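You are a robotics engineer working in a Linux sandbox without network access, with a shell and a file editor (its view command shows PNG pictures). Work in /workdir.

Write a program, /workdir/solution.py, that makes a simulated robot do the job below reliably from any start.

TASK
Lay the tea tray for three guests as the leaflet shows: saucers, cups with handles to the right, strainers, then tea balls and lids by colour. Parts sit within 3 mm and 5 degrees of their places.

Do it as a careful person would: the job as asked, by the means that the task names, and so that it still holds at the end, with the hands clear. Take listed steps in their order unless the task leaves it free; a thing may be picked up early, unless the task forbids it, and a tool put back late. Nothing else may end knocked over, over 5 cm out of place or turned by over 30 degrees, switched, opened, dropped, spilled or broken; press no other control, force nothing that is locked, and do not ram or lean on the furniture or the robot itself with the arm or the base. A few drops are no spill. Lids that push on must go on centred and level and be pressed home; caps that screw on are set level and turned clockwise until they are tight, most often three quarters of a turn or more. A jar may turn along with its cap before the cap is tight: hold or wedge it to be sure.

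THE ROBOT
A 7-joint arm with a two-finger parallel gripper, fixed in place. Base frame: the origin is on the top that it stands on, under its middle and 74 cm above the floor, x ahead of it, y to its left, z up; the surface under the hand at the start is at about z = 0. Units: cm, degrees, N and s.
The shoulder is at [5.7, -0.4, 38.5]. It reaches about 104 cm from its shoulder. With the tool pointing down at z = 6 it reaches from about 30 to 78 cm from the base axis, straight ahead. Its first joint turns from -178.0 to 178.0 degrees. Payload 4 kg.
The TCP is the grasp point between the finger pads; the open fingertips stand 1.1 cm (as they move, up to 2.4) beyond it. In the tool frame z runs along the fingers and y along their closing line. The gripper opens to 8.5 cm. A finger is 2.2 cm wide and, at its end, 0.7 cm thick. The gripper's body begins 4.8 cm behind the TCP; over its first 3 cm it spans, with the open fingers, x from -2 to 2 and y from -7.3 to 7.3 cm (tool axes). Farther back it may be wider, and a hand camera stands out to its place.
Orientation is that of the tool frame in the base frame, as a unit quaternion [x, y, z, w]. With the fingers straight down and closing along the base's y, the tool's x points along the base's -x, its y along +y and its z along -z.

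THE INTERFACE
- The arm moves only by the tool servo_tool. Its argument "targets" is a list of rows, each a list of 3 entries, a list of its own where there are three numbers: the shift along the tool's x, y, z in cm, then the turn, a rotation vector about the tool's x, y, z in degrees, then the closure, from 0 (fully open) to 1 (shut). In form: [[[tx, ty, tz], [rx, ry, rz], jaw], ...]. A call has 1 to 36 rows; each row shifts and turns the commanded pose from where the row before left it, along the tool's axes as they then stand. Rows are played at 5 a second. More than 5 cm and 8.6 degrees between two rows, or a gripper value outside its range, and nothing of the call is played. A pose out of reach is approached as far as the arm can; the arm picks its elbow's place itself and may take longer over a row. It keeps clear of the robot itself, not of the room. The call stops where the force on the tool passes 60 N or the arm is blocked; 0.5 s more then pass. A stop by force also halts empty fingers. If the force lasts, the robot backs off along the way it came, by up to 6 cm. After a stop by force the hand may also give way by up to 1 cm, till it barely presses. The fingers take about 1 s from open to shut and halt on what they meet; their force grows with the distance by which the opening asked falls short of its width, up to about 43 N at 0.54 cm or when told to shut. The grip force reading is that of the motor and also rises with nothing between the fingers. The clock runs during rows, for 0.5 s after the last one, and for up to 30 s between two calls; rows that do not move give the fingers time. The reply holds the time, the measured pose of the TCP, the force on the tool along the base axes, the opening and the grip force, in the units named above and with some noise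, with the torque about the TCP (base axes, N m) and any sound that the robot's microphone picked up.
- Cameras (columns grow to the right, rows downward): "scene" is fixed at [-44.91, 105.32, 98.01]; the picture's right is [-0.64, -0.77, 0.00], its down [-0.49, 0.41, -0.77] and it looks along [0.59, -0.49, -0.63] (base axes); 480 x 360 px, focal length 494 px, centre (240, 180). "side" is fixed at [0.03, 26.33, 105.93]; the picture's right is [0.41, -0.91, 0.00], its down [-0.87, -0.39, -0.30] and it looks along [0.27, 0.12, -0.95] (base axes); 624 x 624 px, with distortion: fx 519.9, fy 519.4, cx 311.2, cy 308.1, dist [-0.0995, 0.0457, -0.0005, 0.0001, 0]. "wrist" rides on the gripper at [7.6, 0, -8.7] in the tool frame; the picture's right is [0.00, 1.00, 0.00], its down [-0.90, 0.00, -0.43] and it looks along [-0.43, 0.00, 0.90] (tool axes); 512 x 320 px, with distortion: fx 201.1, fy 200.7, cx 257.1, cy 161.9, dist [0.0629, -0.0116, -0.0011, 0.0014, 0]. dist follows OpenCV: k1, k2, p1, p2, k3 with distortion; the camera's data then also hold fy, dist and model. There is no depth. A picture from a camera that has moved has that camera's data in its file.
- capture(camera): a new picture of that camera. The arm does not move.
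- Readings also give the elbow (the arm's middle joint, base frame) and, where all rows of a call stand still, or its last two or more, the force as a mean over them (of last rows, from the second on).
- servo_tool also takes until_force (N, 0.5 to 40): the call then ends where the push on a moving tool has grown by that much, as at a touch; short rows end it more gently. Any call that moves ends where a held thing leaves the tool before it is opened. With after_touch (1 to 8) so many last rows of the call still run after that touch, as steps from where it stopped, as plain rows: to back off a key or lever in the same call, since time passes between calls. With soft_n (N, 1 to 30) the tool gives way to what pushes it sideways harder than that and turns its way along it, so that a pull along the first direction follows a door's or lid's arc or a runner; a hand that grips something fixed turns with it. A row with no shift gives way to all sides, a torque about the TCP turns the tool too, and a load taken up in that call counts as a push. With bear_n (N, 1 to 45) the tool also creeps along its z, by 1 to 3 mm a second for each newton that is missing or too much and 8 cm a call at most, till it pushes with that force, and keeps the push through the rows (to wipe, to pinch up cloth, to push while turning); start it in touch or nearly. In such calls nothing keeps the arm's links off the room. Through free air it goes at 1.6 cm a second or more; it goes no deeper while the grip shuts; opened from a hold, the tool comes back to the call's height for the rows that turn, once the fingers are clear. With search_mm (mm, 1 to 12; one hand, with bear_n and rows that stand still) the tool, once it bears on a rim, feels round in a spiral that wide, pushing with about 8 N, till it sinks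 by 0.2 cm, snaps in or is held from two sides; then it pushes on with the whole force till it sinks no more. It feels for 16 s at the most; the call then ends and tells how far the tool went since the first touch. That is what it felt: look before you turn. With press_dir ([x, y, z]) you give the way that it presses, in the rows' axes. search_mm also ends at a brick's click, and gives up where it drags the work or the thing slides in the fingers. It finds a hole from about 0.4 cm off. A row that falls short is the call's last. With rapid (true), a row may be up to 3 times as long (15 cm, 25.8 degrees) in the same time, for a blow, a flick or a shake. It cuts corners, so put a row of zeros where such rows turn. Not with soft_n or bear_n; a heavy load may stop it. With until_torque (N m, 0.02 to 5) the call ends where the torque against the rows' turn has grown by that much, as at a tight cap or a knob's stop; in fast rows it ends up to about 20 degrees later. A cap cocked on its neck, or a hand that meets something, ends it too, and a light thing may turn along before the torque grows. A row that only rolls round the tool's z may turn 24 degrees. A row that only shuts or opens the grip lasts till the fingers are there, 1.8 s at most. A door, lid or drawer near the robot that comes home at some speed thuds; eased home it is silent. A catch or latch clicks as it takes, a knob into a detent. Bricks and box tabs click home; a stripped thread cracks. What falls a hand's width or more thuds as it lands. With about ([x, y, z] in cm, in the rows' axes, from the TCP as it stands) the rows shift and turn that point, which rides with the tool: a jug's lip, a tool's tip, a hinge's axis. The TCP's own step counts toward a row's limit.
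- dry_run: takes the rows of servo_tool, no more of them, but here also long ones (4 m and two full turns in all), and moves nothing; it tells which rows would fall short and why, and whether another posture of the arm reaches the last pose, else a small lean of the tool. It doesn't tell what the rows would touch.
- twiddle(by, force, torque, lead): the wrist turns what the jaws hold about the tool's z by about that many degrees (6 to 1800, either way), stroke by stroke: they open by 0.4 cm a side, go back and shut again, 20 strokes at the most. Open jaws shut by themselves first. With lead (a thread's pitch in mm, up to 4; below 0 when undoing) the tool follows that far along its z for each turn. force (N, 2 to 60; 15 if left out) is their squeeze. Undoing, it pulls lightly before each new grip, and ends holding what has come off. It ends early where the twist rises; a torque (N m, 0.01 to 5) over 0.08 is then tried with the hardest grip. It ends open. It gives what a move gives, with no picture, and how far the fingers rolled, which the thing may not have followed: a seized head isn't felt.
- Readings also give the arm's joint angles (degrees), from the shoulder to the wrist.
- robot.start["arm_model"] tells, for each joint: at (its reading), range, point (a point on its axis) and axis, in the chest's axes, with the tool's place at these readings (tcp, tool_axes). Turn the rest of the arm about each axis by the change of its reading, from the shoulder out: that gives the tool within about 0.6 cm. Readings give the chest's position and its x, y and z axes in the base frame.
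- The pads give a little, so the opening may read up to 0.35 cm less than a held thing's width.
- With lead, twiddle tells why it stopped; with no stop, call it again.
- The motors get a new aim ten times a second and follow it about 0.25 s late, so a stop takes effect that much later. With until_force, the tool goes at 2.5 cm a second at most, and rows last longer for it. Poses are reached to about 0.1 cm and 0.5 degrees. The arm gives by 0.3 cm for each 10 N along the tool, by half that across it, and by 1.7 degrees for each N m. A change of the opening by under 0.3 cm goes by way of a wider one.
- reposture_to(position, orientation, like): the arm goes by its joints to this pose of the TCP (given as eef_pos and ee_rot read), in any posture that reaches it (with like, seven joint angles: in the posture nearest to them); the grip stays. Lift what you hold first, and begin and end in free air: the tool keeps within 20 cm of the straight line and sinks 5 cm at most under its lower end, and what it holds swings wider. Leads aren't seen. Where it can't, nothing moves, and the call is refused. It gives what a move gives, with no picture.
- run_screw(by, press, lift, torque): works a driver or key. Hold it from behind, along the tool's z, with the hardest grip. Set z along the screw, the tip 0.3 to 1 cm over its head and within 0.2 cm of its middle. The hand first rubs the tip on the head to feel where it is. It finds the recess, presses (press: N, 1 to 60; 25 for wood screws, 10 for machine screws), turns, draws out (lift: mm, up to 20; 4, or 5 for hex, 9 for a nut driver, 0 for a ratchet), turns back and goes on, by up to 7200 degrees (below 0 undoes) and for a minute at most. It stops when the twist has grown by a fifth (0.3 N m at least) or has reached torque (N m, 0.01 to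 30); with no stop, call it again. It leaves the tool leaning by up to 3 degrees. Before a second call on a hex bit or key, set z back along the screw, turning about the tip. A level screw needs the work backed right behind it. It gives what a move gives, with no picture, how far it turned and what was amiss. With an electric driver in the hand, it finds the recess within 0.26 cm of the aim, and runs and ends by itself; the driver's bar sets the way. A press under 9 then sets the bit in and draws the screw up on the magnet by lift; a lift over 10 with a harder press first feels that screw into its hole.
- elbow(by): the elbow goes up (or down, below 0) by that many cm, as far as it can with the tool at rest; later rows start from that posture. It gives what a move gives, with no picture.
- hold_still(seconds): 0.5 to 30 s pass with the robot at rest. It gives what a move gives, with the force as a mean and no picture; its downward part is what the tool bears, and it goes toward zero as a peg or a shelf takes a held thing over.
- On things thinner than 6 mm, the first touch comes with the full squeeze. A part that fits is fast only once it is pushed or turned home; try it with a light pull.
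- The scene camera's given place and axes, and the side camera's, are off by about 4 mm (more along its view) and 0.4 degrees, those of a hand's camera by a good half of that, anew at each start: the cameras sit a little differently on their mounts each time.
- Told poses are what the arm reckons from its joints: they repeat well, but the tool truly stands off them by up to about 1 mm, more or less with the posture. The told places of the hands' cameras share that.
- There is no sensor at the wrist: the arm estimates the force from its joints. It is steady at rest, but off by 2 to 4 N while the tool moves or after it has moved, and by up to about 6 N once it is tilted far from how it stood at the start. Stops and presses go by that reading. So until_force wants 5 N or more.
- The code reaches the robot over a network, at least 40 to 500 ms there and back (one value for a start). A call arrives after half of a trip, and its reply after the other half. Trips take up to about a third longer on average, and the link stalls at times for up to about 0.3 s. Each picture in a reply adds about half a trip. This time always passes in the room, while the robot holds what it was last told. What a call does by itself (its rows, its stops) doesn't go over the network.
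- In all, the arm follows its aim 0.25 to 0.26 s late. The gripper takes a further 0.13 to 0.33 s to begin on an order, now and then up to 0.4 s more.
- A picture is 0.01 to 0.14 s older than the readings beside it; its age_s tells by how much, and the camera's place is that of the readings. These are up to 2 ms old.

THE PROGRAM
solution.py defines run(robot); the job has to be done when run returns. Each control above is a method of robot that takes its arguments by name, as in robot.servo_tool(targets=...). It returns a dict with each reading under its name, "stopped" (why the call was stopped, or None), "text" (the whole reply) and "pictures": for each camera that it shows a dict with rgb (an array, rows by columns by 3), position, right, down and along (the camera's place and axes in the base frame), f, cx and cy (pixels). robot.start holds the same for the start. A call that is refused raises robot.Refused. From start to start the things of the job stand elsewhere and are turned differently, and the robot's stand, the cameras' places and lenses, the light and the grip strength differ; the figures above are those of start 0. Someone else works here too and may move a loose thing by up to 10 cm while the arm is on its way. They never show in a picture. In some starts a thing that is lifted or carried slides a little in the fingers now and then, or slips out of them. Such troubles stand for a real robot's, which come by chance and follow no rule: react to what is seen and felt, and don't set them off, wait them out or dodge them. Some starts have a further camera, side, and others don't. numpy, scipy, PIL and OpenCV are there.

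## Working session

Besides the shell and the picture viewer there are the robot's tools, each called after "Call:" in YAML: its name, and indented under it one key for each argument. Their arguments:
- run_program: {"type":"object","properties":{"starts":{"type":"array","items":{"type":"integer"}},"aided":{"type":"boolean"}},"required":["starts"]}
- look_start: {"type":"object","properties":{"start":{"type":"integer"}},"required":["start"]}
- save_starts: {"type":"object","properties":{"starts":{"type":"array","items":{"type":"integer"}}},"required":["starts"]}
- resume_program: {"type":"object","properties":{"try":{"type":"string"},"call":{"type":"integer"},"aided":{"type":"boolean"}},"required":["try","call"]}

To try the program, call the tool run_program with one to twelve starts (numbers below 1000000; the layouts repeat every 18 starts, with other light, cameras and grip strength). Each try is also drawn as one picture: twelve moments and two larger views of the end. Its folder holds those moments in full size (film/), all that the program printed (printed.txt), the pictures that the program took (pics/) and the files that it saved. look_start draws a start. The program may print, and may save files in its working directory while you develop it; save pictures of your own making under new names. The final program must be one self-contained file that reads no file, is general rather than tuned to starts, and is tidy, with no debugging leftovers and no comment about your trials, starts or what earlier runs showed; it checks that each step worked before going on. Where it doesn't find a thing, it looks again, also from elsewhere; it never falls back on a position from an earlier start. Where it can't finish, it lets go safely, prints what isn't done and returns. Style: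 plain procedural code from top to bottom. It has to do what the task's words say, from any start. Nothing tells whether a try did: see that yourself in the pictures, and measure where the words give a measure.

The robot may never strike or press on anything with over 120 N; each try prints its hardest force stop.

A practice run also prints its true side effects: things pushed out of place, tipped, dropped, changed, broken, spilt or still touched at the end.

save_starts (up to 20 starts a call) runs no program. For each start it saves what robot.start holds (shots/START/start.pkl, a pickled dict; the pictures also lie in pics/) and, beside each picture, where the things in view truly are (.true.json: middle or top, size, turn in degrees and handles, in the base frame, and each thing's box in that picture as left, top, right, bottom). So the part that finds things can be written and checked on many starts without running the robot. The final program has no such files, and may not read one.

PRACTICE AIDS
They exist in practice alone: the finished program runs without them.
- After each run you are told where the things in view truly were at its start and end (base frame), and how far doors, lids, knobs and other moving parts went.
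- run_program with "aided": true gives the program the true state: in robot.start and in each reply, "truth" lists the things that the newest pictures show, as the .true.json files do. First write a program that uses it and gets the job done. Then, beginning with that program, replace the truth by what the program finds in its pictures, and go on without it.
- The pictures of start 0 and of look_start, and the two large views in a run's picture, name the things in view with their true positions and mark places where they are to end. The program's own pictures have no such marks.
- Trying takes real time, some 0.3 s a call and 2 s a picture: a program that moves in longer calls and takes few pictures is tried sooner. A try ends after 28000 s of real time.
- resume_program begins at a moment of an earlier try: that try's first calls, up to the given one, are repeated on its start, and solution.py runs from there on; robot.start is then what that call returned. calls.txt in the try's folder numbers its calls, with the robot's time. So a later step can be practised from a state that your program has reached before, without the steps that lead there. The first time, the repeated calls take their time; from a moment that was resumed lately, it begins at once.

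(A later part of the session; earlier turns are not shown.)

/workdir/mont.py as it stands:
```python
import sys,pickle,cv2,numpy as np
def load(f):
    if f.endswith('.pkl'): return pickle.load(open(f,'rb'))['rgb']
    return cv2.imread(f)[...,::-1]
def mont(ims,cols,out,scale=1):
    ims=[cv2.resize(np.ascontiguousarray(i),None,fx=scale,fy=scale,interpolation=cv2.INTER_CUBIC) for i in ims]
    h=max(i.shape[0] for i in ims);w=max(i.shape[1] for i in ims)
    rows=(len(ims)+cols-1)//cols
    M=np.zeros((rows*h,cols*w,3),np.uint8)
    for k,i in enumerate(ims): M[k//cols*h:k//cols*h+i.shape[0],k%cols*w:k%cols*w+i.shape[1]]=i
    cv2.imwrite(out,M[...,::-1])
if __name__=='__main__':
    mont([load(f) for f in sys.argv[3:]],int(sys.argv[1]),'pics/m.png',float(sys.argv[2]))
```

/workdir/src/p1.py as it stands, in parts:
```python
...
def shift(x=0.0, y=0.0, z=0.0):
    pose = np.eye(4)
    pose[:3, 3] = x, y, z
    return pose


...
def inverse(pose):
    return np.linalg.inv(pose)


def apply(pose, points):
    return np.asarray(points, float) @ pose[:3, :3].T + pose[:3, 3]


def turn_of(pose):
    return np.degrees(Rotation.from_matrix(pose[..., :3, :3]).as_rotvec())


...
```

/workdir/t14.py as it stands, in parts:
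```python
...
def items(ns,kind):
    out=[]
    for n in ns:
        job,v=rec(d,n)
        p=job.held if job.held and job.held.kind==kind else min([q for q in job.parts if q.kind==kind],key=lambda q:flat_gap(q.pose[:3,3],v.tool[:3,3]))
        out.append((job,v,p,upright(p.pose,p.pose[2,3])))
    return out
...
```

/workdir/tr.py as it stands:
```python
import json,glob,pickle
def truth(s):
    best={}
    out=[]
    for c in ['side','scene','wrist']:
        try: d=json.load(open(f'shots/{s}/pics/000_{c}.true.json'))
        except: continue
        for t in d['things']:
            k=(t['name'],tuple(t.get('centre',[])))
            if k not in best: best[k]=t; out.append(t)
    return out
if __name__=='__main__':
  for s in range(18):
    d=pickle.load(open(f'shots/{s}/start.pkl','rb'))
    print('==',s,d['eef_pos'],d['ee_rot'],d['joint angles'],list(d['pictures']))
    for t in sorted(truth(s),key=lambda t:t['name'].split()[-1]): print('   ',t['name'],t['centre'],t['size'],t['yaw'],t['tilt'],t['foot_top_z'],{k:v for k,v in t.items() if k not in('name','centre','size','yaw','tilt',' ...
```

```bash
cd /workdir && cat > t16.py <<'E'
exec(open('dev.py').read())
for d in ['runs/013_start0','runs/013_start1','runs/013_start3','runs/013_start7','runs/016_start20','runs/016_start38']:
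    T=[];C=[]
    for f in sorted(glob.glob(d+'/v*.pkl'))[:70]:
        p=pickle.load(open(f,'rb'));t=shift(*p['position']);t[:3,:3]=Rotation.from_matrix(np.stack([p['right'],p['down'],p['along']],1)).as_matrix()
        T.append(p['tool']);C.append(t)
    T=np.array(T);C=np.array(C)
    A=np.concatenate([T[:,:3,:3],np.tile(np.eye(3),(len(T),1,1))],2).reshape(-1,6);b=(C[:,:3,3]-T[:,:3,3]).ravel()
    x=np.linalg.lstsq(A,b,rcond=None)[0];r=(A@x-b).reshape(-1,3)
    L=np.eye(4);L[:3,:3]=Rotation.from_matrix((inverse(T)@C)[:,:3,:3]).mean().as_matrix()
    w=turn_of(C@inverse(T@L));y=np.linalg.lstsq(A,w.ravel(),rcond=None)[0];rr=(A@y-w.ravel()).reshape(-1,3)
    print(d,x,'res',r.std(0).round(3),'| rot',turn_of(L),y,rr.std(0))
print({k:v for k,v in p.items() if k in('position','right','down','along','age_s')})
s=pickle.load(open('shots/1/start.pkl','rb'));print(s['eef_pos'],s['ee_rot'],{k:v for k,v in s['pictures']['wrist'].items() if k!='rgb'})
E
python3 t16.py
```

```text
runs/013_start0 [ 7.56 -0.   -8.73  0.11  0.02 -0.02] res [0.02 0.02 0.07] | rot [-19.96 -19.98  88.42] [-0.   -0.02  0.01  0.03 -0.02  0.01] [0.06 0.06 0.04]
runs/013_start1 [ 7.57  0.   -8.71 -0.14  0.07  0.02] res [0.02 0.03 0.03] | rot [-19.99 -20.03  88.37] [-0.03  0.02  0.01  0.05  0.06  0.01] [0.08 0.04 0.06]
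runs/013_start3 [ 7.57 -0.   -8.71  0.13 -0.    0.02] res [0.02 0.02 0.02] | rot [-20.01 -19.99  88.39] [-0.02  0.02 -0.01 -0.01  0.04 -0.  ] [0.05 0.04 0.05]
runs/013_start7 [ 7.57  0.   -8.7   0.13  0.09  0.03] res [0.02 0.02 0.04] | rot [-20.06 -20.01  88.47] [ 0.05  0.07 -0.06 -0.1   0.04 -0.07] [0.06 0.05 0.05]
runs/016_start20 [ 7.57  0.   -8.34 -0.16  0.04  0.39] res [0.01 0.02 0.02] | rot [-19.99 -20.    88.33] [-0.02  0.01  0.82  0.09 -0.03  0.82] [0.03 0.03 0.05]
runs/016_start38 [ 7.57  0.   -9.33 -0.04 -0.11 -0.6 ] res [0.01 0.02 0.02] | rot [-20.   -19.97  88.31] [ 0.   -0.01  2.02 -0.04 -0.05  2.02] [0.04 0.04 0.04]
{'position': array([75.23, 11.65, 17.97]), 'right': array([-0.68, -0.74, -0.  ]), 'down': array([-0.67,  0.61,  0.43]), 'along': array([-0.31,  0.29, -0.9 ]), 'age_s': 0.019}
[29.45, 34.44, 29.17] [0.0, 1.0, 0.0, 0.0] {'position': array([21.73, 34.49, 37.91]), 'right': array([-0.,  1.,  0.]), 'down': array([0.9 , 0.  , 0.43]), 'along': array([ 0.43,  0.  , -0.9 ]), 'f': 201.1, 'cx': 257.1, 'cy': 161.9, 'fy': 200.7, 'dist': array([ 0.06, -0.01, -0.  ,  0.  ,  0.  ]), 'model': 'radial', 'age_s': 0.036}
```

```bash
cd /workdir && cat > t17.py <<'E'
exec(open('dev.py').read())
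for d in ['runs/013_start0','runs/013_start1']:
    R=[]
    for f in sorted(glob.glob(d+'/v*.pkl'))[:48]:
        p=pickle.load(open(f,'rb'));R.append(p['position']-apply(p['tool'],[7.57,0,-8.71]))
    R=np.array(R);R-=np.median(R,0);print(d,[(i,r.round(2).tolist()) for i,r in enumerate(R) if np.abs(r).max()>.05])
print(p['right'].tolist(),p['position'].tolist())
for s in range(18):
    d=pickle.load(open(f'shots/{s}/start.pkl','rb'));T=shift(*d['eef_pos']);T[:3,:3]=Rotation.from_quat(d['ee_rot']).as_matrix();p=d['pictures']['wrist']
    print(s,apply(inverse(T),p['position']),T[:3,:3].T@p['along'],p['f'],end=' | ')
E
python3 t17.py
```

```text
runs/013_start0 [(0, [0.01, 0.0, 0.05]), (14, [-0.1, -0.13, -0.41]), (18, [-0.01, -0.02, -0.07]), (32, [-0.04, -0.01, -0.1]), (36, [0.01, -0.01, -0.15])]
runs/013_start1 [(9, [-0.04, 0.0, 0.06]), (25, [-0.01, -0.05, -0.06]), (45, [0.0, -0.01, -0.06])]
[0.6702, -0.7422, -0.0018] [36.38, 23.99, 18.64]
0 [ 7.43  0.   -8.72] [-0.43  0.    0.9 ] 201.1 | 1 [ 7.72  0.05 -8.74] [-0.43  0.    0.9 ] 201.1 | 2 [ 7.46  0.09 -8.72] [-0.43  0.    0.9 ] 201.1 | 3 [ 7.44  0.02 -8.72] [-0.43 -0.    0.9 ] 201.1 | 4 [ 7.68 -0.01 -8.73] [-0.43 -0.    0.9 ] 201.1 | 5 [ 7.73 -0.03 -8.75] [-0.43  0.    0.9 ] 201.1 | 6 [ 7.46  0.   -8.69] [-0.43 -0.    0.9 ] 201.1 | 7 [ 7.45  0.1  -8.73] [-0.43 -0.    0.9 ] 201.1 | 8 [ 7.54  0.14 -8.74] [-0.43  0.    0.9 ] 201.1 | 9 [ 7.72 -0.01 -8.72] [-0.43  0.    0.9 ] 201.1 | 10 [ 7.42 -0.11 -8.74] [-0.43 -0.    0.9 ] 201.1 | 11 [ 7.48  0.07 -8.71] [-0.43  0.    0.9 ] 201.1 | 12 [ 7.56  0.17 -8.71] [-0.43 -0.    0.9 ] 201.1 | 13 [ 7.7   0.08 -8.75] [-0.43 -0.    0.9 ] 201.1 | 14 [ 7.51 -0.1  -8.73] [-0.43  0.    0.9 ] 201.1 | 15 [ 7.47 -0.13 -8.71] [-0.43 -0.    0.9 ] 201.1 | 16 [ 7.67 -0.07 -8.75] [-0.43 -0.    0.9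 ] 201.1 | 17 [ 7.68 -0.05 -8.72] [-0.43  0.    0.9 ] 201.1 | 
```

```bash
cd /workdir; ls; cat build.sh; cat lg.sh; wc -l src/*.py; cat src/p1.py
```

```text
__pycache__
base.py
build.sh
cam.py
colstat.py
dev.py
handchk.py
lg.sh
mont.py
ov.py
pics
runs
shots
solution.py
src
src_v1
start0
t1.py
t10.py
t11.py
t12.py
t13.py
t14.py
t15.py
t16.py
t17.py
t2.py
t3.py
t4.py
t5.py
t6.py
t7.py
t8.py
t9.py
tr.py
vview.py
cd /workdir; cat src/p1.py src/p2.py src/p3.py src/p4.py $( [ -f src/p5.py ] && echo src/p5.py ) $( [ "$1" != final ] && echo src/devlog.py ) $2 > solution.py; python3 -m py_compile solution.py
for d in $(ls -d runs/$1*); do echo "== $d"; grep -v '^  File\|^ *[~^]*$\|^    try: \|^ plan  s' $d/log.txt | sed 's/stopped in row [0-9]*: //; s/; the commanded pose is now the measured one//; s/the force on the tool changed by as much as was asked/touch/; s/np.float64//g; s/  */ /g'; done
   17 src/collect.py
   70 src/devlog.py
  356 src/p1.py
  321 src/p2.py
  246 src/p3.py
  231 src/p4.py
  142 src/p5.py
   14 src/x1.py
   31 src/x2.py
 1428 total
"""Lay the tea tray for three guests: saucers, cups, strainers, tea balls and lids.

Units are cm, degrees and N. A pose is a 4 x 4 matrix in the base frame. A part's own frame
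has its origin in the middle of its foot, z along its axis and, on a cup, x towards the
handle. The tray's frame has x to the right and y towards the leaflet.
"""
from types import SimpleNamespace

import cv2
import numpy as np
from scipy.spatial.transform import Rotation

# ---------------------------------------------------------------- the set and the robot

COLOURS = ("yellow", "red", "green")  # from left to right, as on the leaflet
RING_X = (-10.4, 0.0, 10.4)
TRAY_HALF = (16.25, 5.75)
TRAY_WALL, TRAY_FLOOR, TRAY_TOP = 0.5, 0.6, 3.0
MAT_TOP = 0.9

RADIUS = {"saucer": 4.4, "cup": 3.0, "strainer": 2.9, "ball": 1.3, "lid": 3.0}
HEIGHT = {"saucer": 2.0, "cup": 7.2, "strainer": 4.5, "ball": 2.6, "lid": 3.4}
# Each part rests on the one named, with its foot this far above that one's, and sinks in so deep.
RESTS = {"saucer": ("tray", TRAY_FLOOR, 0.45), "cup": ("saucer", 0.8, 1.2),
         "strainer": ("cup", 3.55, 3.65), "ball": ("strainer", 0.4, 4.1), "lid": ("strainer", 3.85, 0.65)}
# What the hand keeps clear of, as cylinders: radius, from height, to height.
BULK = {"saucer": [(4.4, 1.1, 2.0), (2.6, 0, 1.1)], "cup": [(3.0, 0, 7.2)],
        "strainer": [(2.9, 3.7, 4.5), (2.55, 0, 3.7)], "ball": [(1.3, 0.5, 2.1), (1.0, 0, 2.6)],
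        "lid": [(3.0, 0, 1.4), (2.0, 0, 1.85), (0.8, 0, 3.4)]}
HANDLE_BOX = ((2.9, -0.45, 1.9), (5.5, 0.45, 6.4))

# Furniture of the work place as boxes, round the spot where the tray is first seen.
MAT_BOX = ((-41.3, -21.7, -1), (41.3, 10.7, MAT_TOP))
FURNITURE = [((-99, -99, -9), (150, 99, 0)),  # table
             ((-99, 31.5, 0), (150, 99, 99)),  # wall
             ((-99, 9, 63), (150, 99, 99)),  # shelf
             ((49.8, -3, 0), (150, 12, 5)), ((50, 4.7, 0), (61.5, 10.6, 15)),  # conference set
             ((65, 11, 0), (150, 99, 32))]
LEAFLET_BOX, LEAFLET_FOOT, LEAFLET_LEAN = ((-22.5, 0, 0), (21, 30, 31)), 12.0, 27
STAND = [((-13, -13.5, 0), (12.5, 21.5, 10.3)), ((1, -5, 0), (11, 5, 44))]  # base frame

SHOULDER = np.array([6.0, 0.0, 38.5])
WRIST_BACK = 31.0  # from the TCP back to the wrist's middle joint
REACH = (25.5, 72.3)  # from the shoulder to that joint
LENS = np.array([7.6, 0.0, -8.7])  # the wrist camera in the tool frame
FULL_GAP = 8.5
UP = np.array([0.0, 0.0, 1.0])


class Trouble(Exception):
    """A step did not work."""


# ---------------------------------------------------------------- geometry

def unit(v):
    return v / np.maximum(np.linalg.norm(v, axis=-1, keepdims=True), 1e-9)


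def shift(x=0.0, y=0.0, z=0.0):
    pose = np.eye(4)
    pose[:3, 3] = x, y, z
    return pose


def turn(x=0.0, y=0.0, z=0.0):
    pose = np.eye(4)
    pose[:3, :3] = cv2.Rodrigues(np.radians([float(x), float(y), float(z)]))[0]
    return pose


def inverse(pose):
    return np.linalg.inv(pose)


def apply(pose, points):
    return np.asarray(points, float) @ pose[:3, :3].T + pose[:3, 3]


def turn_of(pose):
    return np.degrees(Rotation.from_matrix(pose[..., :3, :3]).as_rotvec())


def bearing(v):
    return np.degrees(np.arctan2(v[..., 1], v[..., 0]))


def wrap(angle):
    return (angle + 180) % 360 - 180


def tilt_of(pose):
    return np.degrees(np.arccos(np.clip(pose[2, 2], -1, 1)))


def flat_gap(a, b):
    return np.linalg.norm(np.asarray(a)[..., :2] - np.asarray(b)[..., :2], axis=-1)


def swing_to(start, end):
    """The smallest rotation that takes one direction to another."""
    axis = np.cross(start, end)
    return turn(*unit(axis) * np.degrees(np.arctan2(np.linalg.norm(axis), start @ end)))


def between(a, b, share):
    pose = a @ turn(*turn_of(inverse(a) @ b) * share)
    pose[:3, 3] = a[:3, 3] + (b[:3, 3] - a[:3, 3]) * share
    return pose


def circle(radius, height, count=72):
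    angles = np.arange(count) * 2 * np.pi / count
    return np.stack([radius * np.cos(angles), radius * np.sin(angles), np.full(count, height)], 1)


def hand_down(side, lean=0.0):
    """Fingers down, the camera at bearing `side`, the fingertips swung towards it by `lean`."""
    return turn(z=side) @ turn(x=180) @ turn(y=lean)


def middle(kind, pose):
    return apply(pose, [0, 0, HEIGHT[kind] / 2])


# ---------------------------------------------------------------- clearance and reach

def fingertip(gap):
    """How far the fingertips stand beyond the TCP at this opening."""
    return np.sqrt(5.75 ** 2 - (gap / 2 - 0.55) ** 2) - 3.3


def finger_balls(gap, side):
    """One finger with its linkage as balls (x, y, z, radius) in the tool frame."""
    tip = fingertip(gap)
    pad = [(x, gap / 2 + y, tip - back, 0) for x in (-1.1, 0, 1.1)
           for back, thick in ((0, 0.75), (0.9, 0.8), (1.8, 1.15), (2.7, 1.6), (3.7, 2.2))
           for y in (0, thick)]
    links = [(x, (1 - k) * (gap / 2 + 2.2) + k * (5.3 + gap / 10),
              (1 - k) * (tip - 5.1) - k * (7.3 + gap / 6), 1.0)
             for x in (-1, 1) for k in np.linspace(0, 1, 4)]
    return np.array(pad + links) * [1, side, 1, 1]


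def hand_balls(*gaps):
    body = [(0, 0, -10, 4.2), (0, 0, -14, 4.3), (-4.5, 0, -11.5, 2.3), (8.2, 0, -10, 2.3)]
    body += [(0, 0, z, 4.6) for z in (-18, -22, -26, -30, -33)]
    body += [(5.8, y, -17, 2.8) for y in (-2.5, 0, 2.5)]
    return np.vstack([body] + [finger_balls(gap, side) for gap in gaps for side in (-1, 1)])


def part_balls(kind, pose):
    """Points on a part's surface, in the form of hand_balls."""
    points = [circle(r, h, 12) for r, *ends in BULK[kind] for h in ends]
    if kind == "cup":
        points += [circle(3.0, 3.6, 12), [(5.5, 0, h) for h in (2.2, 4.2, 6.2)]]
    return np.pad(apply(pose, np.vstack(points)), ((0, 0), (0, 1)))


def loaded_balls(job, *gaps):
    """The hand as it is now and at these openings, with what it holds."""
    balls = hand_balls(job.now["finger_gap"], *gaps)
    return np.vstack([balls, part_balls(job.held.kind, job.grip)]) if job.held else balls


def box(pose, corners):
    low, high = np.array(corners, float)
    return inverse(pose @ shift(*(low + high) / 2)), (high - low) / 2


def solids_of(parts):
    """Solids are (inverse pose, half sizes) of boxes and cylinders."""
    cylinders = [(inverse(part.pose @ shift(z=(low + high) / 2)), np.array([r, (high - low) / 2]))
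                 for part in parts for r, low, high in BULK[part.kind]]
    return cylinders + [box(part.pose, HANDLE_BOX) for part in parts if part.kind == "cup"]


def tray_solids(job):
    (x, y), wall = TRAY_HALF, TRAY_WALL
    boards = [((-x, -y, 0), (x, y, TRAY_FLOOR))]
    boards += [((-x, low, 0), (x, low + wall, TRAY_TOP)) for low in (-y, y - wall)]
    boards += [((low, -y, 0), (low + wall, y, TRAY_TOP)) for low in (-x, x - wall)]
    return [box(job.tray, corners) for corners in boards]


def resting(job, but=None):
    """The parts that rest in a known place."""
    return [part for part in job.parts
            if part.pose is not None and part is not job.held and part is not but]


def obstacles(job, but=None):
    """All that the hand could meet."""
    solids = [box(np.eye(4), corners) for corners in STAND]
    solids += [box(job.room, corners) for corners in FURNITURE + [MAT_BOX]]
    solids += [box(job.room @ shift(y=LEAFLET_FOOT) @ turn(x=-LEAFLET_LEAN), LEAFLET_BOX)]
    return solids + tray_solids(job) + solids_of(resting(job, but))


def distance(solids, points, enough=9.0):
    """How far each point is from the nearest solid, below zero inside one."""
    flat = points.reshape(-1, 3).T.astype(np.float32)
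    least = np.full(flat.shape[1], enough, np.float32)
    for frame, half in solids:
        local = np.abs(frame[:3, :3].astype(np.float32) @ flat + frame[:3, 3:].astype(np.float32))
        if len(half) == 2:
            local = np.stack([np.sqrt(local[0] ** 2 + local[1] ** 2), local[2]])
        over = local - half[:, None].astype(np.float32)
        away = np.sqrt((np.maximum(over, 0) ** 2).sum(0)) + np.minimum(over.max(0), 0)
        least = np.minimum(least, away)
    return least.reshape(points.shape[:-1])


def clearance(solids, balls, poses):
    """For each pose, the least distance of the balls from the solids."""
    poses = np.asarray(poses).reshape(-1, 4, 4)
    points = np.einsum("nij,kj->nki", poses[:, :3, :3], balls[:, :3]) + poses[:, None, :3, 3]
    return (distance(solids, points) - balls[:, 3]).min(1)


def strain(poses):
    """How awkward each tool pose is for the arm; 10 and more is out of reach."""
    poses = np.asarray(poses).reshape(-1, 4, 4)
    wrist = poses[:, :3, 3] - WRIST_BACK * poses[:, :3, 2] - SHOULDER
    span, radius = np.linalg.norm(wrist, axis=1), np.linalg.norm(wrist[:, :2], axis=1)
    twist = np.abs(wrap(bearing(poses[:, :3, 0]) - bearing(poses[:, :3, 3] - SHOULDER)))
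    inward = -np.einsum("ni,ni->n", poses[:, :2, 2], unit(wrist[:, :2]))
    out = (span > REACH[1]) | (radius < REACH[0]) | (twist > 160) | (inward > 0.8 - span / 150)
    edge = np.maximum(span - REACH[1] + 3, 0) + np.maximum(REACH[0] + 2 - radius, 0)
    return 10 * out + 0.1 * edge + np.maximum(twist - 100, 0) / 60 + twist / 900


# ---------------------------------------------------------------- moving

def tool_pose(job):
    pose = shift(*job.now["eef_pos"])
    pose[:3, :3] = Rotation.from_quat(job.now["ee_rot"]).as_matrix()
    return pose


def closure(gap):
    return float(np.interp(gap, [0, 2.13, 4.23, 6.44, 8.12, FULL_GAP], [1, 0.75, 0.5, 0.25, 0.056, 0]))


def paced(path, step):
    """Poses along a path, one a row, that ease in and out."""
    path = np.asarray(path)
    lengths = np.linalg.norm(np.diff(path[:, :3, 3], axis=0), axis=1)
    turns = np.linalg.norm(turn_of(inverse(path[:-1]) @ path[1:]), axis=1)
    marks = np.r_[0, np.cumsum(np.maximum(lengths / step, turns / min(8, 4 * step)) + 1e-9)]
    ramp = 3 if step > 2 else 2 if step > 0.5 else 1
    count = int(np.ceil(marks[-1])) + ramp - 1
    speeds = np.minimum(ramp, np.minimum(np.arange(count) + 1, count - np.arange(count)))
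    places = np.interp(np.cumsum(speeds) / speeds.sum() * marks[-1], marks, np.arange(len(path)))
    starts = np.minimum(places.astype(int), len(path) - 2)
    return [between(path[i], path[i + 1], place - i) for i, place in zip(starts, places)]


def play(job, poses, **options):
    """Send the poses as rows. Tells why the arm stopped early, or None."""
    poses = np.array([tool_pose(job)] + list(poses))
    steps = inverse(poses[:-1]) @ poses[1:]
    rows = [[step[:3, 3].tolist(), angles.tolist(), job.jaw]
            for step, angles in zip(steps, turn_of(steps))]
    for first in range(0, len(rows), 36):
        job.now = job.robot.servo_tool(targets=rows[first:first + 36], **options)
        if job.now["stopped"]:
            return job.now["stopped"]
    return None


def follow(job, legs, step=4.0):
    """Go along paths through free air and come to rest at the end."""
    poses = [pose for leg in legs for pose in paced(leg, step)]
    stopped = play(job, poses + poses[-1:] * 2)
    missed = np.linalg.norm(tool_pose(job)[:3, 3] - poses[-1][:3, 3])
    if stopped or missed > 0.8:
        raise Trouble(stopped or f"the arm fell {missed:.1f} cm short")


def move(job, goal, step=2.0):
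    follow(job, [[tool_pose(job), goal]], step)


def set_gap(job, gap):
    job.jaw = closure(gap)
    play(job, [tool_pose(job)])


def polar(pose):
    """Bearing, radius and height round the first joint, with the hand's twist and lean."""
    place = pose[:3, 3] - SHOULDER * [1, 1, 0]
    local = turn(z=-bearing(place)) @ pose
    lean = swing_to(-UP, local[:3, 2])
    twist = bearing((lean.T @ local)[:3, 0])
    return np.r_[bearing(place), np.hypot(*place[:2]), place[2], twist, turn_of(lean)[:2]]


def from_polar(around, radius, height, twist, lean_x, lean_y):
    return (shift(*SHOULDER[:2]) @ turn(z=around) @ shift(radius, 0, height)
            @ turn(lean_x, lean_y) @ hand_down(twist))


def travel(job, goal, gap=None):
    """Go up, round the base and down to the goal, by the lowest way that is clear."""
    here = tool_pose(job)
    start, end = polar(here), polar(goal)
    if abs(start[3]) > 150 and start[3] * job.now["joint angles"][6] < 0:
        start[3] -= 360 * np.sign(start[3])
    balls = loaded_balls(job) if gap is None else loaded_balls(job, gap)
    solids = obstacles(job)
    wanted = min(2.0, clearance(solids, balls, [here, goal]).min() - 0.1)
    share = np.linspace(0, 1, 33)[:, None]
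    bow = np.minimum(1, np.sin(share[:, 0] * np.pi) * 1.5)
    best = None
    for rise, pull in sorted(((r, p) for r in range(0, 20, 2) for p in (0, 0.4, 0.8)),
                             key=lambda way: way[0] + 6 * way[1]):
        way = start + (end - start) * share
        level = min(start[2], end[2]) + rise
        way[:, 2] = np.maximum(way[:, 2], level)
        way[:, 1] += pull * bow * (40 - way[:, 1])
        way[:, 4:] *= 1 - pull * bow[:, None]
        arc = [from_polar(*values) for values in way]
        ends = [between(a, b, k) for a, b in ((here, arc[0]), (arc[-1], goal)) for k in (0.3, 0.6)]
        wrists = np.array(arc)[:, :3, 3] - WRIST_BACK * np.array(arc)[:, :3, 2] - SHOULDER
        span = np.linalg.norm(wrists, axis=1)
        score = clearance(solids, balls, arc + ends).min()
        score -= 2 * max(0, span.max() - REACH[1] - 0.5, REACH[0] - 0.7 - span.min())
        if best is None or score > best[0] + 0.05:
            best = score, arc
        if score >= wanted:
            break
    score, arc = best
    if score < min(wanted, 0.2):
        raise Trouble("there is no clear way for the hand")
    if gap is not None:
        job.jaw = closure(gap)
    legs = [[here, arc[0]], arc, [arc[-1], goal]]
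    follow(job, [leg for leg in legs if leg is arc or abs(leg[0][2, 3] - leg[1][2, 3]) > 0.01])


def view_pose(job, point, distance, side=None):
    """A tool pose from which the wrist camera sees the point, if possible from bearing `side`."""
    aim = unit(np.array([-0.2, 0, 1]))
    ways = [(s, lean) for s in range(0, 360, 15) for lean in (0, -12, 12, -24, 24, 36)]
    poses = np.array([shift(*point) @ hand_down(*way) @ shift(*-(LENS + aim * distance))
                      for way in ways])
    sides, leans = np.array(ways).T
    if side is None:
        side = bearing(tool_pose(job)[:3, 0])
    room = clearance(obstacles(job), loaded_balls(job), poses)
    cost = strain(poses) + np.abs(leans) / 40 + np.abs(wrap(sides - side)) / 60
    cost += 2 * np.maximum(3 - room, 0) + 10 * (room < 1)
    if cost.min() >= 10:
        raise Trouble("the camera cannot get there")
    return poses[cost.argmin()]
```

```bash
cd /workdir; cat src/p2.py
```

```text
# ---------------------------------------------------------------- pictures

def revolved(*profile):
    return np.vstack([circle(r, h) for r, h in profile])


def ball_points(radius, count):
    return revolved(*[(radius * np.cos(a), radius * np.sin(a))
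                      for a in np.linspace(-1.5, 1.5, count)])


HANDLE_LINE = [(2.9, 0, 5.85), (4.2, 0, 5.8), (4.77, 0, 5.5), (5.05, 0, 4.8), (5.02, 0, 3.8),
               (4.77, 0, 3.1), (3.9, 0, 2.7), (2.9, 0, 2.35)]
# What the camera sees of a part: convex pieces for its outline, and rims (radius, height,
# +1 if the part lies within that circle, -1 if it lies round it).
PIECES = {"saucer": [revolved((4.4, 1.92), (4.4, 2.0), (2.2, 0.55)), revolved((2.5, 0), (2.5, 0.45))],
          "cup": [revolved((2.1, 0), (3.0, 1.4), (3.0, 7.2))]
          + [np.vstack([ball_points(0.4, 7)[::4] + end for end in ends])
             for ends in zip(HANDLE_LINE, HANDLE_LINE[1:])],
          "strainer": [revolved((2.86, 3.7), (2.86, 4.5)), revolved((2.15, 0), (2.55, 0.4), (2.55, 3.7))],
          "ball": [ball_points(1.3, 21)[::2] + [0, 0, 1.3]],
          "lid": [revolved((2.9, 0.85), (2.95, 1.05), (2.1, 1.6), (0.6, 1.85)),
                  revolved((0.55, 1.85), (0.77, 2.5), (0.77, 3.05), (0.5, 3.4))]}
RIMS = {"cup": [(2.66, 7.2, -1)], "strainer": [(2.32, 4.5, -1), (2.85, 4.5, 1)]}
# Each colour's hue window and full strength, in the plane of log(R / G) and log(G / B).
HUES = {"red": ((-45, -25, 25, 42), 0.6), "bamboo": ((38, 50, 64, 72), 0.6),
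        "yellow": ((58, 70, 92, 104), 0.65), "green": ((95, 108, 165, 180), 0.24)}
PAINT = {"red": (1, -0.6, -0.4), "yellow": (0.3, 0.5, -0.8), "green": (-1.2, 1.8, -0.6)}
RING_RADIUS, RING_HEIGHT, RING_WIDTH, RING_RISE = 2.8, 0.75, 0.55, 0.4


def chroma(rgb):
    logs = np.log(rgb + 4)
    return logs[..., :2] - logs[..., 1:]


def grey_of(pictures):
    """The colour cast of a camera, from the grey things in its pictures."""
    rgb = np.vstack([cv2.blur(p["rgb"], (3, 3))[::3, ::3].reshape(-1, 3) for p in pictures]).astype(float)
    tints = chroma(rgb)
    return np.median(tints[(np.linalg.norm(tints, axis=1) < 0.35) & (rgb.mean(1) > 45)], axis=0)


def make_view(picture, grey):
    told = shift(*picture["position"])
    told[:3, :3] = Rotation.from_matrix(
        np.stack([picture["right"], picture["down"], picture["along"]], 1)).as_matrix()
    raw = picture["rgb"].astype(np.float32)
    tint = chroma(cv2.GaussianBlur(raw, (0, 0), 0.9)) - grey
    hue, strength = bearing(tint), np.linalg.norm(tint, axis=-1)
    tones = {name: np.float32(np.interp(hue, window, [0, 1, 1, 0])
                              * np.clip(1.25 * strength / full - 0.25, 0, 1))
             for name, (window, full) in HUES.items()}
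    tones[None] = np.log(cv2.GaussianBlur(raw.min(-1), (0, 0), 0.6) + 8)
    return SimpleNamespace(
        picture=picture, told=told, pose=told, rgb=cv2.GaussianBlur(raw, (0, 0), 0.6), tones=tones,
        balance=np.exp([-grey[0], 0, grey[1]]),
        focal=np.array([picture["f"], picture.get("fy", picture["f"])]),
        centre=np.array([picture["cx"], picture["cy"]]),
        dist=np.array(picture.get("dist", np.zeros(5)), float),
        free=np.pad(np.ones(np.array(raw.shape[:2]) - 4, np.float32), 2))


def project(view, points, pose=None):
    local = apply(inverse(view.pose if pose is None else pose), points)
    depth = np.maximum(local[..., 2], 1e-3)
    x, y = local[..., 0] / depth, local[..., 1] / depth
    k1, k2, p1, p2, k3 = view.dist
    r2 = np.minimum(x * x + y * y, 3.0)
    gain = 1 + r2 * (k1 + r2 * (k2 + r2 * k3))
    x, y = np.clip(x, -9, 9), np.clip(y, -9, 9)
    bent = np.stack([x * gain + 2 * p1 * x * y + p2 * (r2 + 2 * x * x),
                     y * gain + 2 * p2 * x * y + p1 * (r2 + 2 * y * y)], -1)
    return bent * view.focal + view.centre


def point_at(view, pixel, height):
    """Where the sight line through a pixel meets a level plane."""
    matrix = np.array([[view.focal[0], 0, view.centre[0]], [0, view.focal[1], view.centre[1]], [0, 0, 1]])
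    line = cv2.undistortPoints(np.array([[pixel]], float), matrix, view.dist).ravel()
    line = view.pose[:3, :3] @ np.r_[line, 1]
    return view.pose[:3, 3] + line * (height - view.pose[2, 3]) / min(line[2], -0.05)


def sample(image, pixels):
    grid = np.asarray(pixels, np.float32)
    grid = grid[None] if grid.ndim == 2 else grid
    values = cv2.remap(image, grid, None, cv2.INTER_LINEAR) if grid.size else np.zeros(0)
    return values.reshape(np.shape(pixels)[:-1] + image.shape[2:])


def masked(view, blocks):
    """The view's free pixels without those that these blocks on the hand cover."""
    covered = np.zeros(view.free.shape, np.uint8)
    for block in blocks:
        hull = cv2.convexHull(project(view, apply(view.tool, block)).round().astype(np.int32))
        cv2.fillConvexPoly(covered, hull, 1)
    return view.free * (cv2.dilate(covered, np.ones((9, 9), np.uint8)) == 0)


def wrist_view(job, picture, tool, gap):
    """A view that knows what covers it.

    Its mask `frame` leaves out the palm, `bare` the whole hand, `free` also what that holds.
    """
    view = make_view(picture, job.grey)
    view.pose, view.tool, view.gap = view.told @ job.mount, tool, gap
    view.frame = masked(view, [[(x, y, z) for x in (-2, 2) for y in (-3, 3) for z in (-5.5, -7)]])
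    blocks = []
    for side in (-1, 1):
        balls = finger_balls(gap, side)
        pad, links = balls[balls[:, 3] == 0, :3], balls[balls[:, 3] > 0, :3]
        root = pad[pad[:, 2] < pad[:, 2].min() + 0.1]
        knuckle = [(x, side * y, z) for x in (-2, 2)
                   for y, z in ((gap / 2 + 0.2, fingertip(gap) - 4.3), (1.0, -7.0))]
        blocks += [pad, np.vstack([root, knuckle, links + [0.6, side, 0], links - [0.6, 0, 0]])]
    view.free = view.bare = view.frame * masked(view, blocks)
    if job.held:
        view.free = masked(view, [apply(job.grip, piece) for piece in PIECES[job.held.kind]])
    return view


def look(job):
    picture = job.robot.capture(camera="wrist")["pictures"]["wrist"]
    return wrist_view(job, picture, tool_pose(job), job.now["finger_gap"])


# ---------------------------------------------------------------- fitting shapes to edges

def normals_of(pixels, ahead):
    along = unit(ahead - pixels)
    return np.stack([along[:, 1], -along[:, 0]], 1)


def rim_points(view, pose, radius, height, side):
    points = circle(radius, height, 60)
    pixels = project(view, apply(pose, points))
    normals = normals_of(np.roll(pixels, 1, 0), np.roll(pixels, -1, 0))
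    return points, normals * side * np.sign((normals * (pixels - pixels.mean(0))).sum())


def outline(view, kind, pose):
    """Points on a part's visible edges, in its frame, with normals in the picture that point off it."""
    hulls = []
    for piece in PIECES[kind]:
        pixels = project(view, apply(pose, piece))
        order = cv2.convexHull(pixels.astype(np.float32), returnPoints=False).ravel()
        order = np.r_[order, order[0]]
        hulls.append((piece[order], pixels[order], normals_of(pixels[order[:-1]], pixels[order[1:]])))
    eye = apply(inverse(pose), view.pose[:3, 3])
    steepness = unit(eye - [0, 0, HEIGHT[kind]])[2]
    found = []
    for piece, pixels, normals in hulls:
        marks = np.r_[0, np.cumsum(np.linalg.norm(np.diff(pixels, axis=0), axis=1))]
        places = np.linspace(0, marks[-1], int(np.clip(marks[-1] / 2.5, 16, 160)), endpoint=False)
        index = np.minimum(np.searchsorted(marks, places, side="right") - 1, len(normals) - 1)
        points = np.stack([np.interp(places, marks, piece[:, i]) for i in range(3)], 1)
        probes = project(view, apply(pose, points)) + 1.5 * normals[index]
        free = np.ones(len(points), bool)
        if kind in RIMS and steepness > 0.5:  # from above, a glossy wall mirrors what it stands on
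            free = (points[:, 2] > HEIGHT[kind] - 0.5) | (np.hypot(points[:, 0], points[:, 1]) > 3.4)
        for other, corners, outward in hulls:
            if other is not piece:
                free &= (probes @ outward.T - (corners[:-1] * outward).sum(1)).max(1) > 0.5
        found.append((points[free], normals[index][free]))
    if steepness > 0.3:
        found += [rim_points(view, pose, *rim) for rim in RIMS.get(kind, [])]
    return np.vstack([p for p, _ in found]), np.vstack([n for _, n in found])


def in_sight(view, points, blockers):
    """Which points are in the picture and hidden by neither the hand nor a solid."""
    pixels, local = project(view, points), apply(inverse(view.tool), points)
    between_pads = (np.abs(local[:, 1]) < view.gap / 2 + 0.2) & (local[:, 2] > -2.5)
    seen = np.where(between_pads, sample(view.frame, pixels), sample(view.free, pixels)) > 0.99
    if blockers:
        steps = np.r_[0.5:4:0.35, 4:14:0.7][:, None, None]
        rays = points + steps * unit(view.pose[:3, 3] - points)
        seen &= (distance(blockers, rays) > np.minimum(0.08 * steps[..., 0] - 0.05, 0.25)).all(0)
    return seen


def strongest(scores, offsets, reach):
    """Offset and height of the best peak in each row, nearer ones preferred."""
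    inner = scores[:, 1:-1]
    peaks = (inner >= scores[:, :-2]) & (inner >= scores[:, 2:])
    best = (inner * peaks * np.exp(-0.7 * (offsets[1:-1] / reach) ** 2)).argmax(1) + 1
    left, top, right = (scores[np.arange(len(best)), best + k] for k in (-1, 0, 1))
    part = np.clip((left - right) / np.minimum(2 * (left - 2 * top + right), -1e-6), -0.5, 0.5)
    return offsets[best] + part * (offsets[1] - offsets[0]), top * peaks.any(1)


def find_edges(view, part, pixels, normals, reach):
    """How far along each normal the part's edge is, and how clear it is, from 0 to 1."""
    offsets = np.arange(-reach - 0.5, reach + 0.6, 0.5)

    def along(image, extra):
        return sample(image, pixels[:, None] + (offsets + extra)[:, None] * normals[:, None])

    change = along(view.rgb, -0.75) - along(view.rgb, 0.75)
    scores = np.linalg.norm(change, axis=-1)
    if part.colour:
        tone = view.tones[part.colour]
        drop = np.maximum(along(tone, -0.8), along(tone, -2.0)) - 0.8 * along(tone, 3.0)
        paint = np.maximum((change * view.balance) @ PAINT[part.colour], 0)
        scores = scores ** 0.6 * (3 * paint) ** 0.4 * np.clip(7 * drop - 0.3, 0, 1)
    elif part.kind == "saucer":
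        scores = np.maximum(change.min(-1), 0) * 1.7
    offset, top = strongest(scores, offsets, reach)
    return offset, np.clip(top / 12, 0, 1)


def leeway(view, pose):
    """The pixels that count as one unit of misfit: more than one where a thing is near."""
    return max(1, view.focal[0] / np.linalg.norm(view.pose[:3, 3] - pose[:3, 3]) / 10)


def solve(residuals, weights, values, spread, scale):
    """Two robust Gauss-Newton steps; `spread` says how far each value may be from zero."""
    for _ in range(2):
        now = residuals(values)
        slopes = np.stack([(residuals(values + 0.01 * e) - now) / 0.01 for e in np.eye(len(values))], 1)
        weight = weights / (1 + (now / scale) ** 2) / (2 * scale) ** 2
        matrix = slopes.T @ (slopes * weight[:, None]) + np.diag(1 / spread ** 2)
        values = values - np.linalg.solve(matrix, slopes.T @ (weight * now) + values / spread ** 2)
    return values


def fit(part, guess, views, spread, reaches=(8, 5, 3, 2), blockers=(), axes=np.eye(4)):
    """The pose near `guess` that puts the part's outline on edges, and how well it does.

    `spread` is how far the pose may shift (cm) and turn (degrees) along `axes`. The score is
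    the share of the visible outline that lies on edges; `seen` counts whole outlines in sight.
    """
    frame = axes.copy()
    frame[:3, 3] = middle(part.kind, guess)
    within = inverse(frame) @ guess

    def posed(values):
        return frame @ shift(*values[:3]) @ turn(*values[3:]) @ within

    def matches(reach):
        pose, found, seen = posed(values), [], 0
        for view in views:
            if sample(view.free, project(view, apply(pose, PIECES[part.kind][0][::9]))).max() > 0:
                points, normals = outline(view, part.kind, pose)
                keep = in_sight(view, apply(pose, points), blockers)
                if keep.mean() > 0.2:
                    points, normals, seen = points[keep], normals[keep], seen + keep.mean()
                    pixels = project(view, apply(pose, points))
                    offset, weight = find_edges(view, part, pixels, normals, reach)
                    found.append((view, points, normals / leeway(view, frame),
                                  pixels + offset[:, None] * normals, weight))
        return found, seen

    def residuals(trial):
        pose = posed(trial)
        return np.concatenate([((project(view, apply(pose, points)) - edges) * normals).sum(1)
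                               for view, points, normals, edges, _ in pairs])

    values, spread = np.zeros(6), np.array(spread, float)
    for reach in reaches:
        pairs, seen = matches(reach)
        if not pairs:
            return SimpleNamespace(pose=guess, score=0.0, seen=0.0)
        weights = np.concatenate([pair[4] for pair in pairs])
        values = solve(residuals, weights, values, spread, max(0.5, reach / 4))
    score = np.mean(np.minimum(1.5 * weights, 1) * np.exp(-(residuals(values) / 1.3) ** 2))
    return SimpleNamespace(pose=posed(values), score=score, seen=seen)


def ring_matches(view, tray, reach, blockers=()):
    """Points on the tray's three dark rings, their normals, where they show, and how clearly."""
    rims = [rim_points(view, tray @ shift(x), RING_RADIUS, RING_HEIGHT, 1) for x in RING_X]
    points = np.vstack([rim[0] + [x, 0, 0] for rim, x in zip(rims, RING_X)])
    normals = np.vstack([rim[1] for rim in rims])
    world = apply(tray, points)
    pixels = project(view, world)
    outward = unit(points - np.repeat(RING_X, 60)[:, None] * [1, 0, 0] - RING_HEIGHT * UP)
    half = sum(np.abs(((project(view, apply(tray, points + step)) - pixels) * normals).sum(1))
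               for step in (outward * RING_WIDTH / 2, UP * RING_RISE / 2))[:, None]
    offsets = np.arange(-reach - 0.5, reach + 0.6, 0.5)
    red = np.ascontiguousarray(view.rgb[..., 0])

    def along(extra):
        return sample(red, pixels[:, None] + (offsets + extra)[..., None] * normals[:, None])

    blur = 1 + half / 4
    inner, outer = along(-half - blur) - along(-half + blur), along(half + blur) - along(half - blur)
    scores = np.sqrt(np.maximum(inner, 0) * np.maximum(outer, 0))
    offset, top = strongest(scores, offsets, reach)
    keep = in_sight(view, world, blockers)
    return (points, normals / leeway(view, tray), pixels + offset[:, None] * normals,
            np.clip(top / 12, 0, 1) * keep, keep)


def fit_tray(job, guess, views, spread, reaches, blockers=()):
    """Fit the tray's pose (x, y, z, turn) and, with six more spreads, the camera's seat."""
    def poses(values):
        seat = shift(*values[4:7]) @ turn(*values[7:]) if len(values) > 4 else np.eye(4)
        return guess @ shift(*values[:3]) @ turn(z=values[3]), job.mount @ seat

    def residuals(trial):
        tray, mount = poses(trial)
        return np.concatenate([((project(view, apply(tray, points), view.told @ mount) - edges)
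                                * normals).sum(1) for view, (points, normals, edges, *_) in zip(views, pairs)])

    values, spread = np.zeros(len(spread)), np.array(spread, float)
    for reach in reaches:
        tray, mount = poses(values)
        for view in views:
            view.pose = view.told @ mount
        pairs = [ring_matches(view, tray, reach, blockers) for view in views]
        weights = np.concatenate([pair[3] for pair in pairs])
        values = solve(residuals, weights, values, spread, max(0.5, reach / 4))
    count = sum(pair[4].sum() for pair in pairs)
    score = np.sum(np.minimum(1.5 * weights, 1) * np.exp(-(residuals(values) / 1.3) ** 2)) / max(count, 1)
    tray, mount = poses(values)
    return SimpleNamespace(pose=tray, mount=mount, score=score, seen=count / 60)
```

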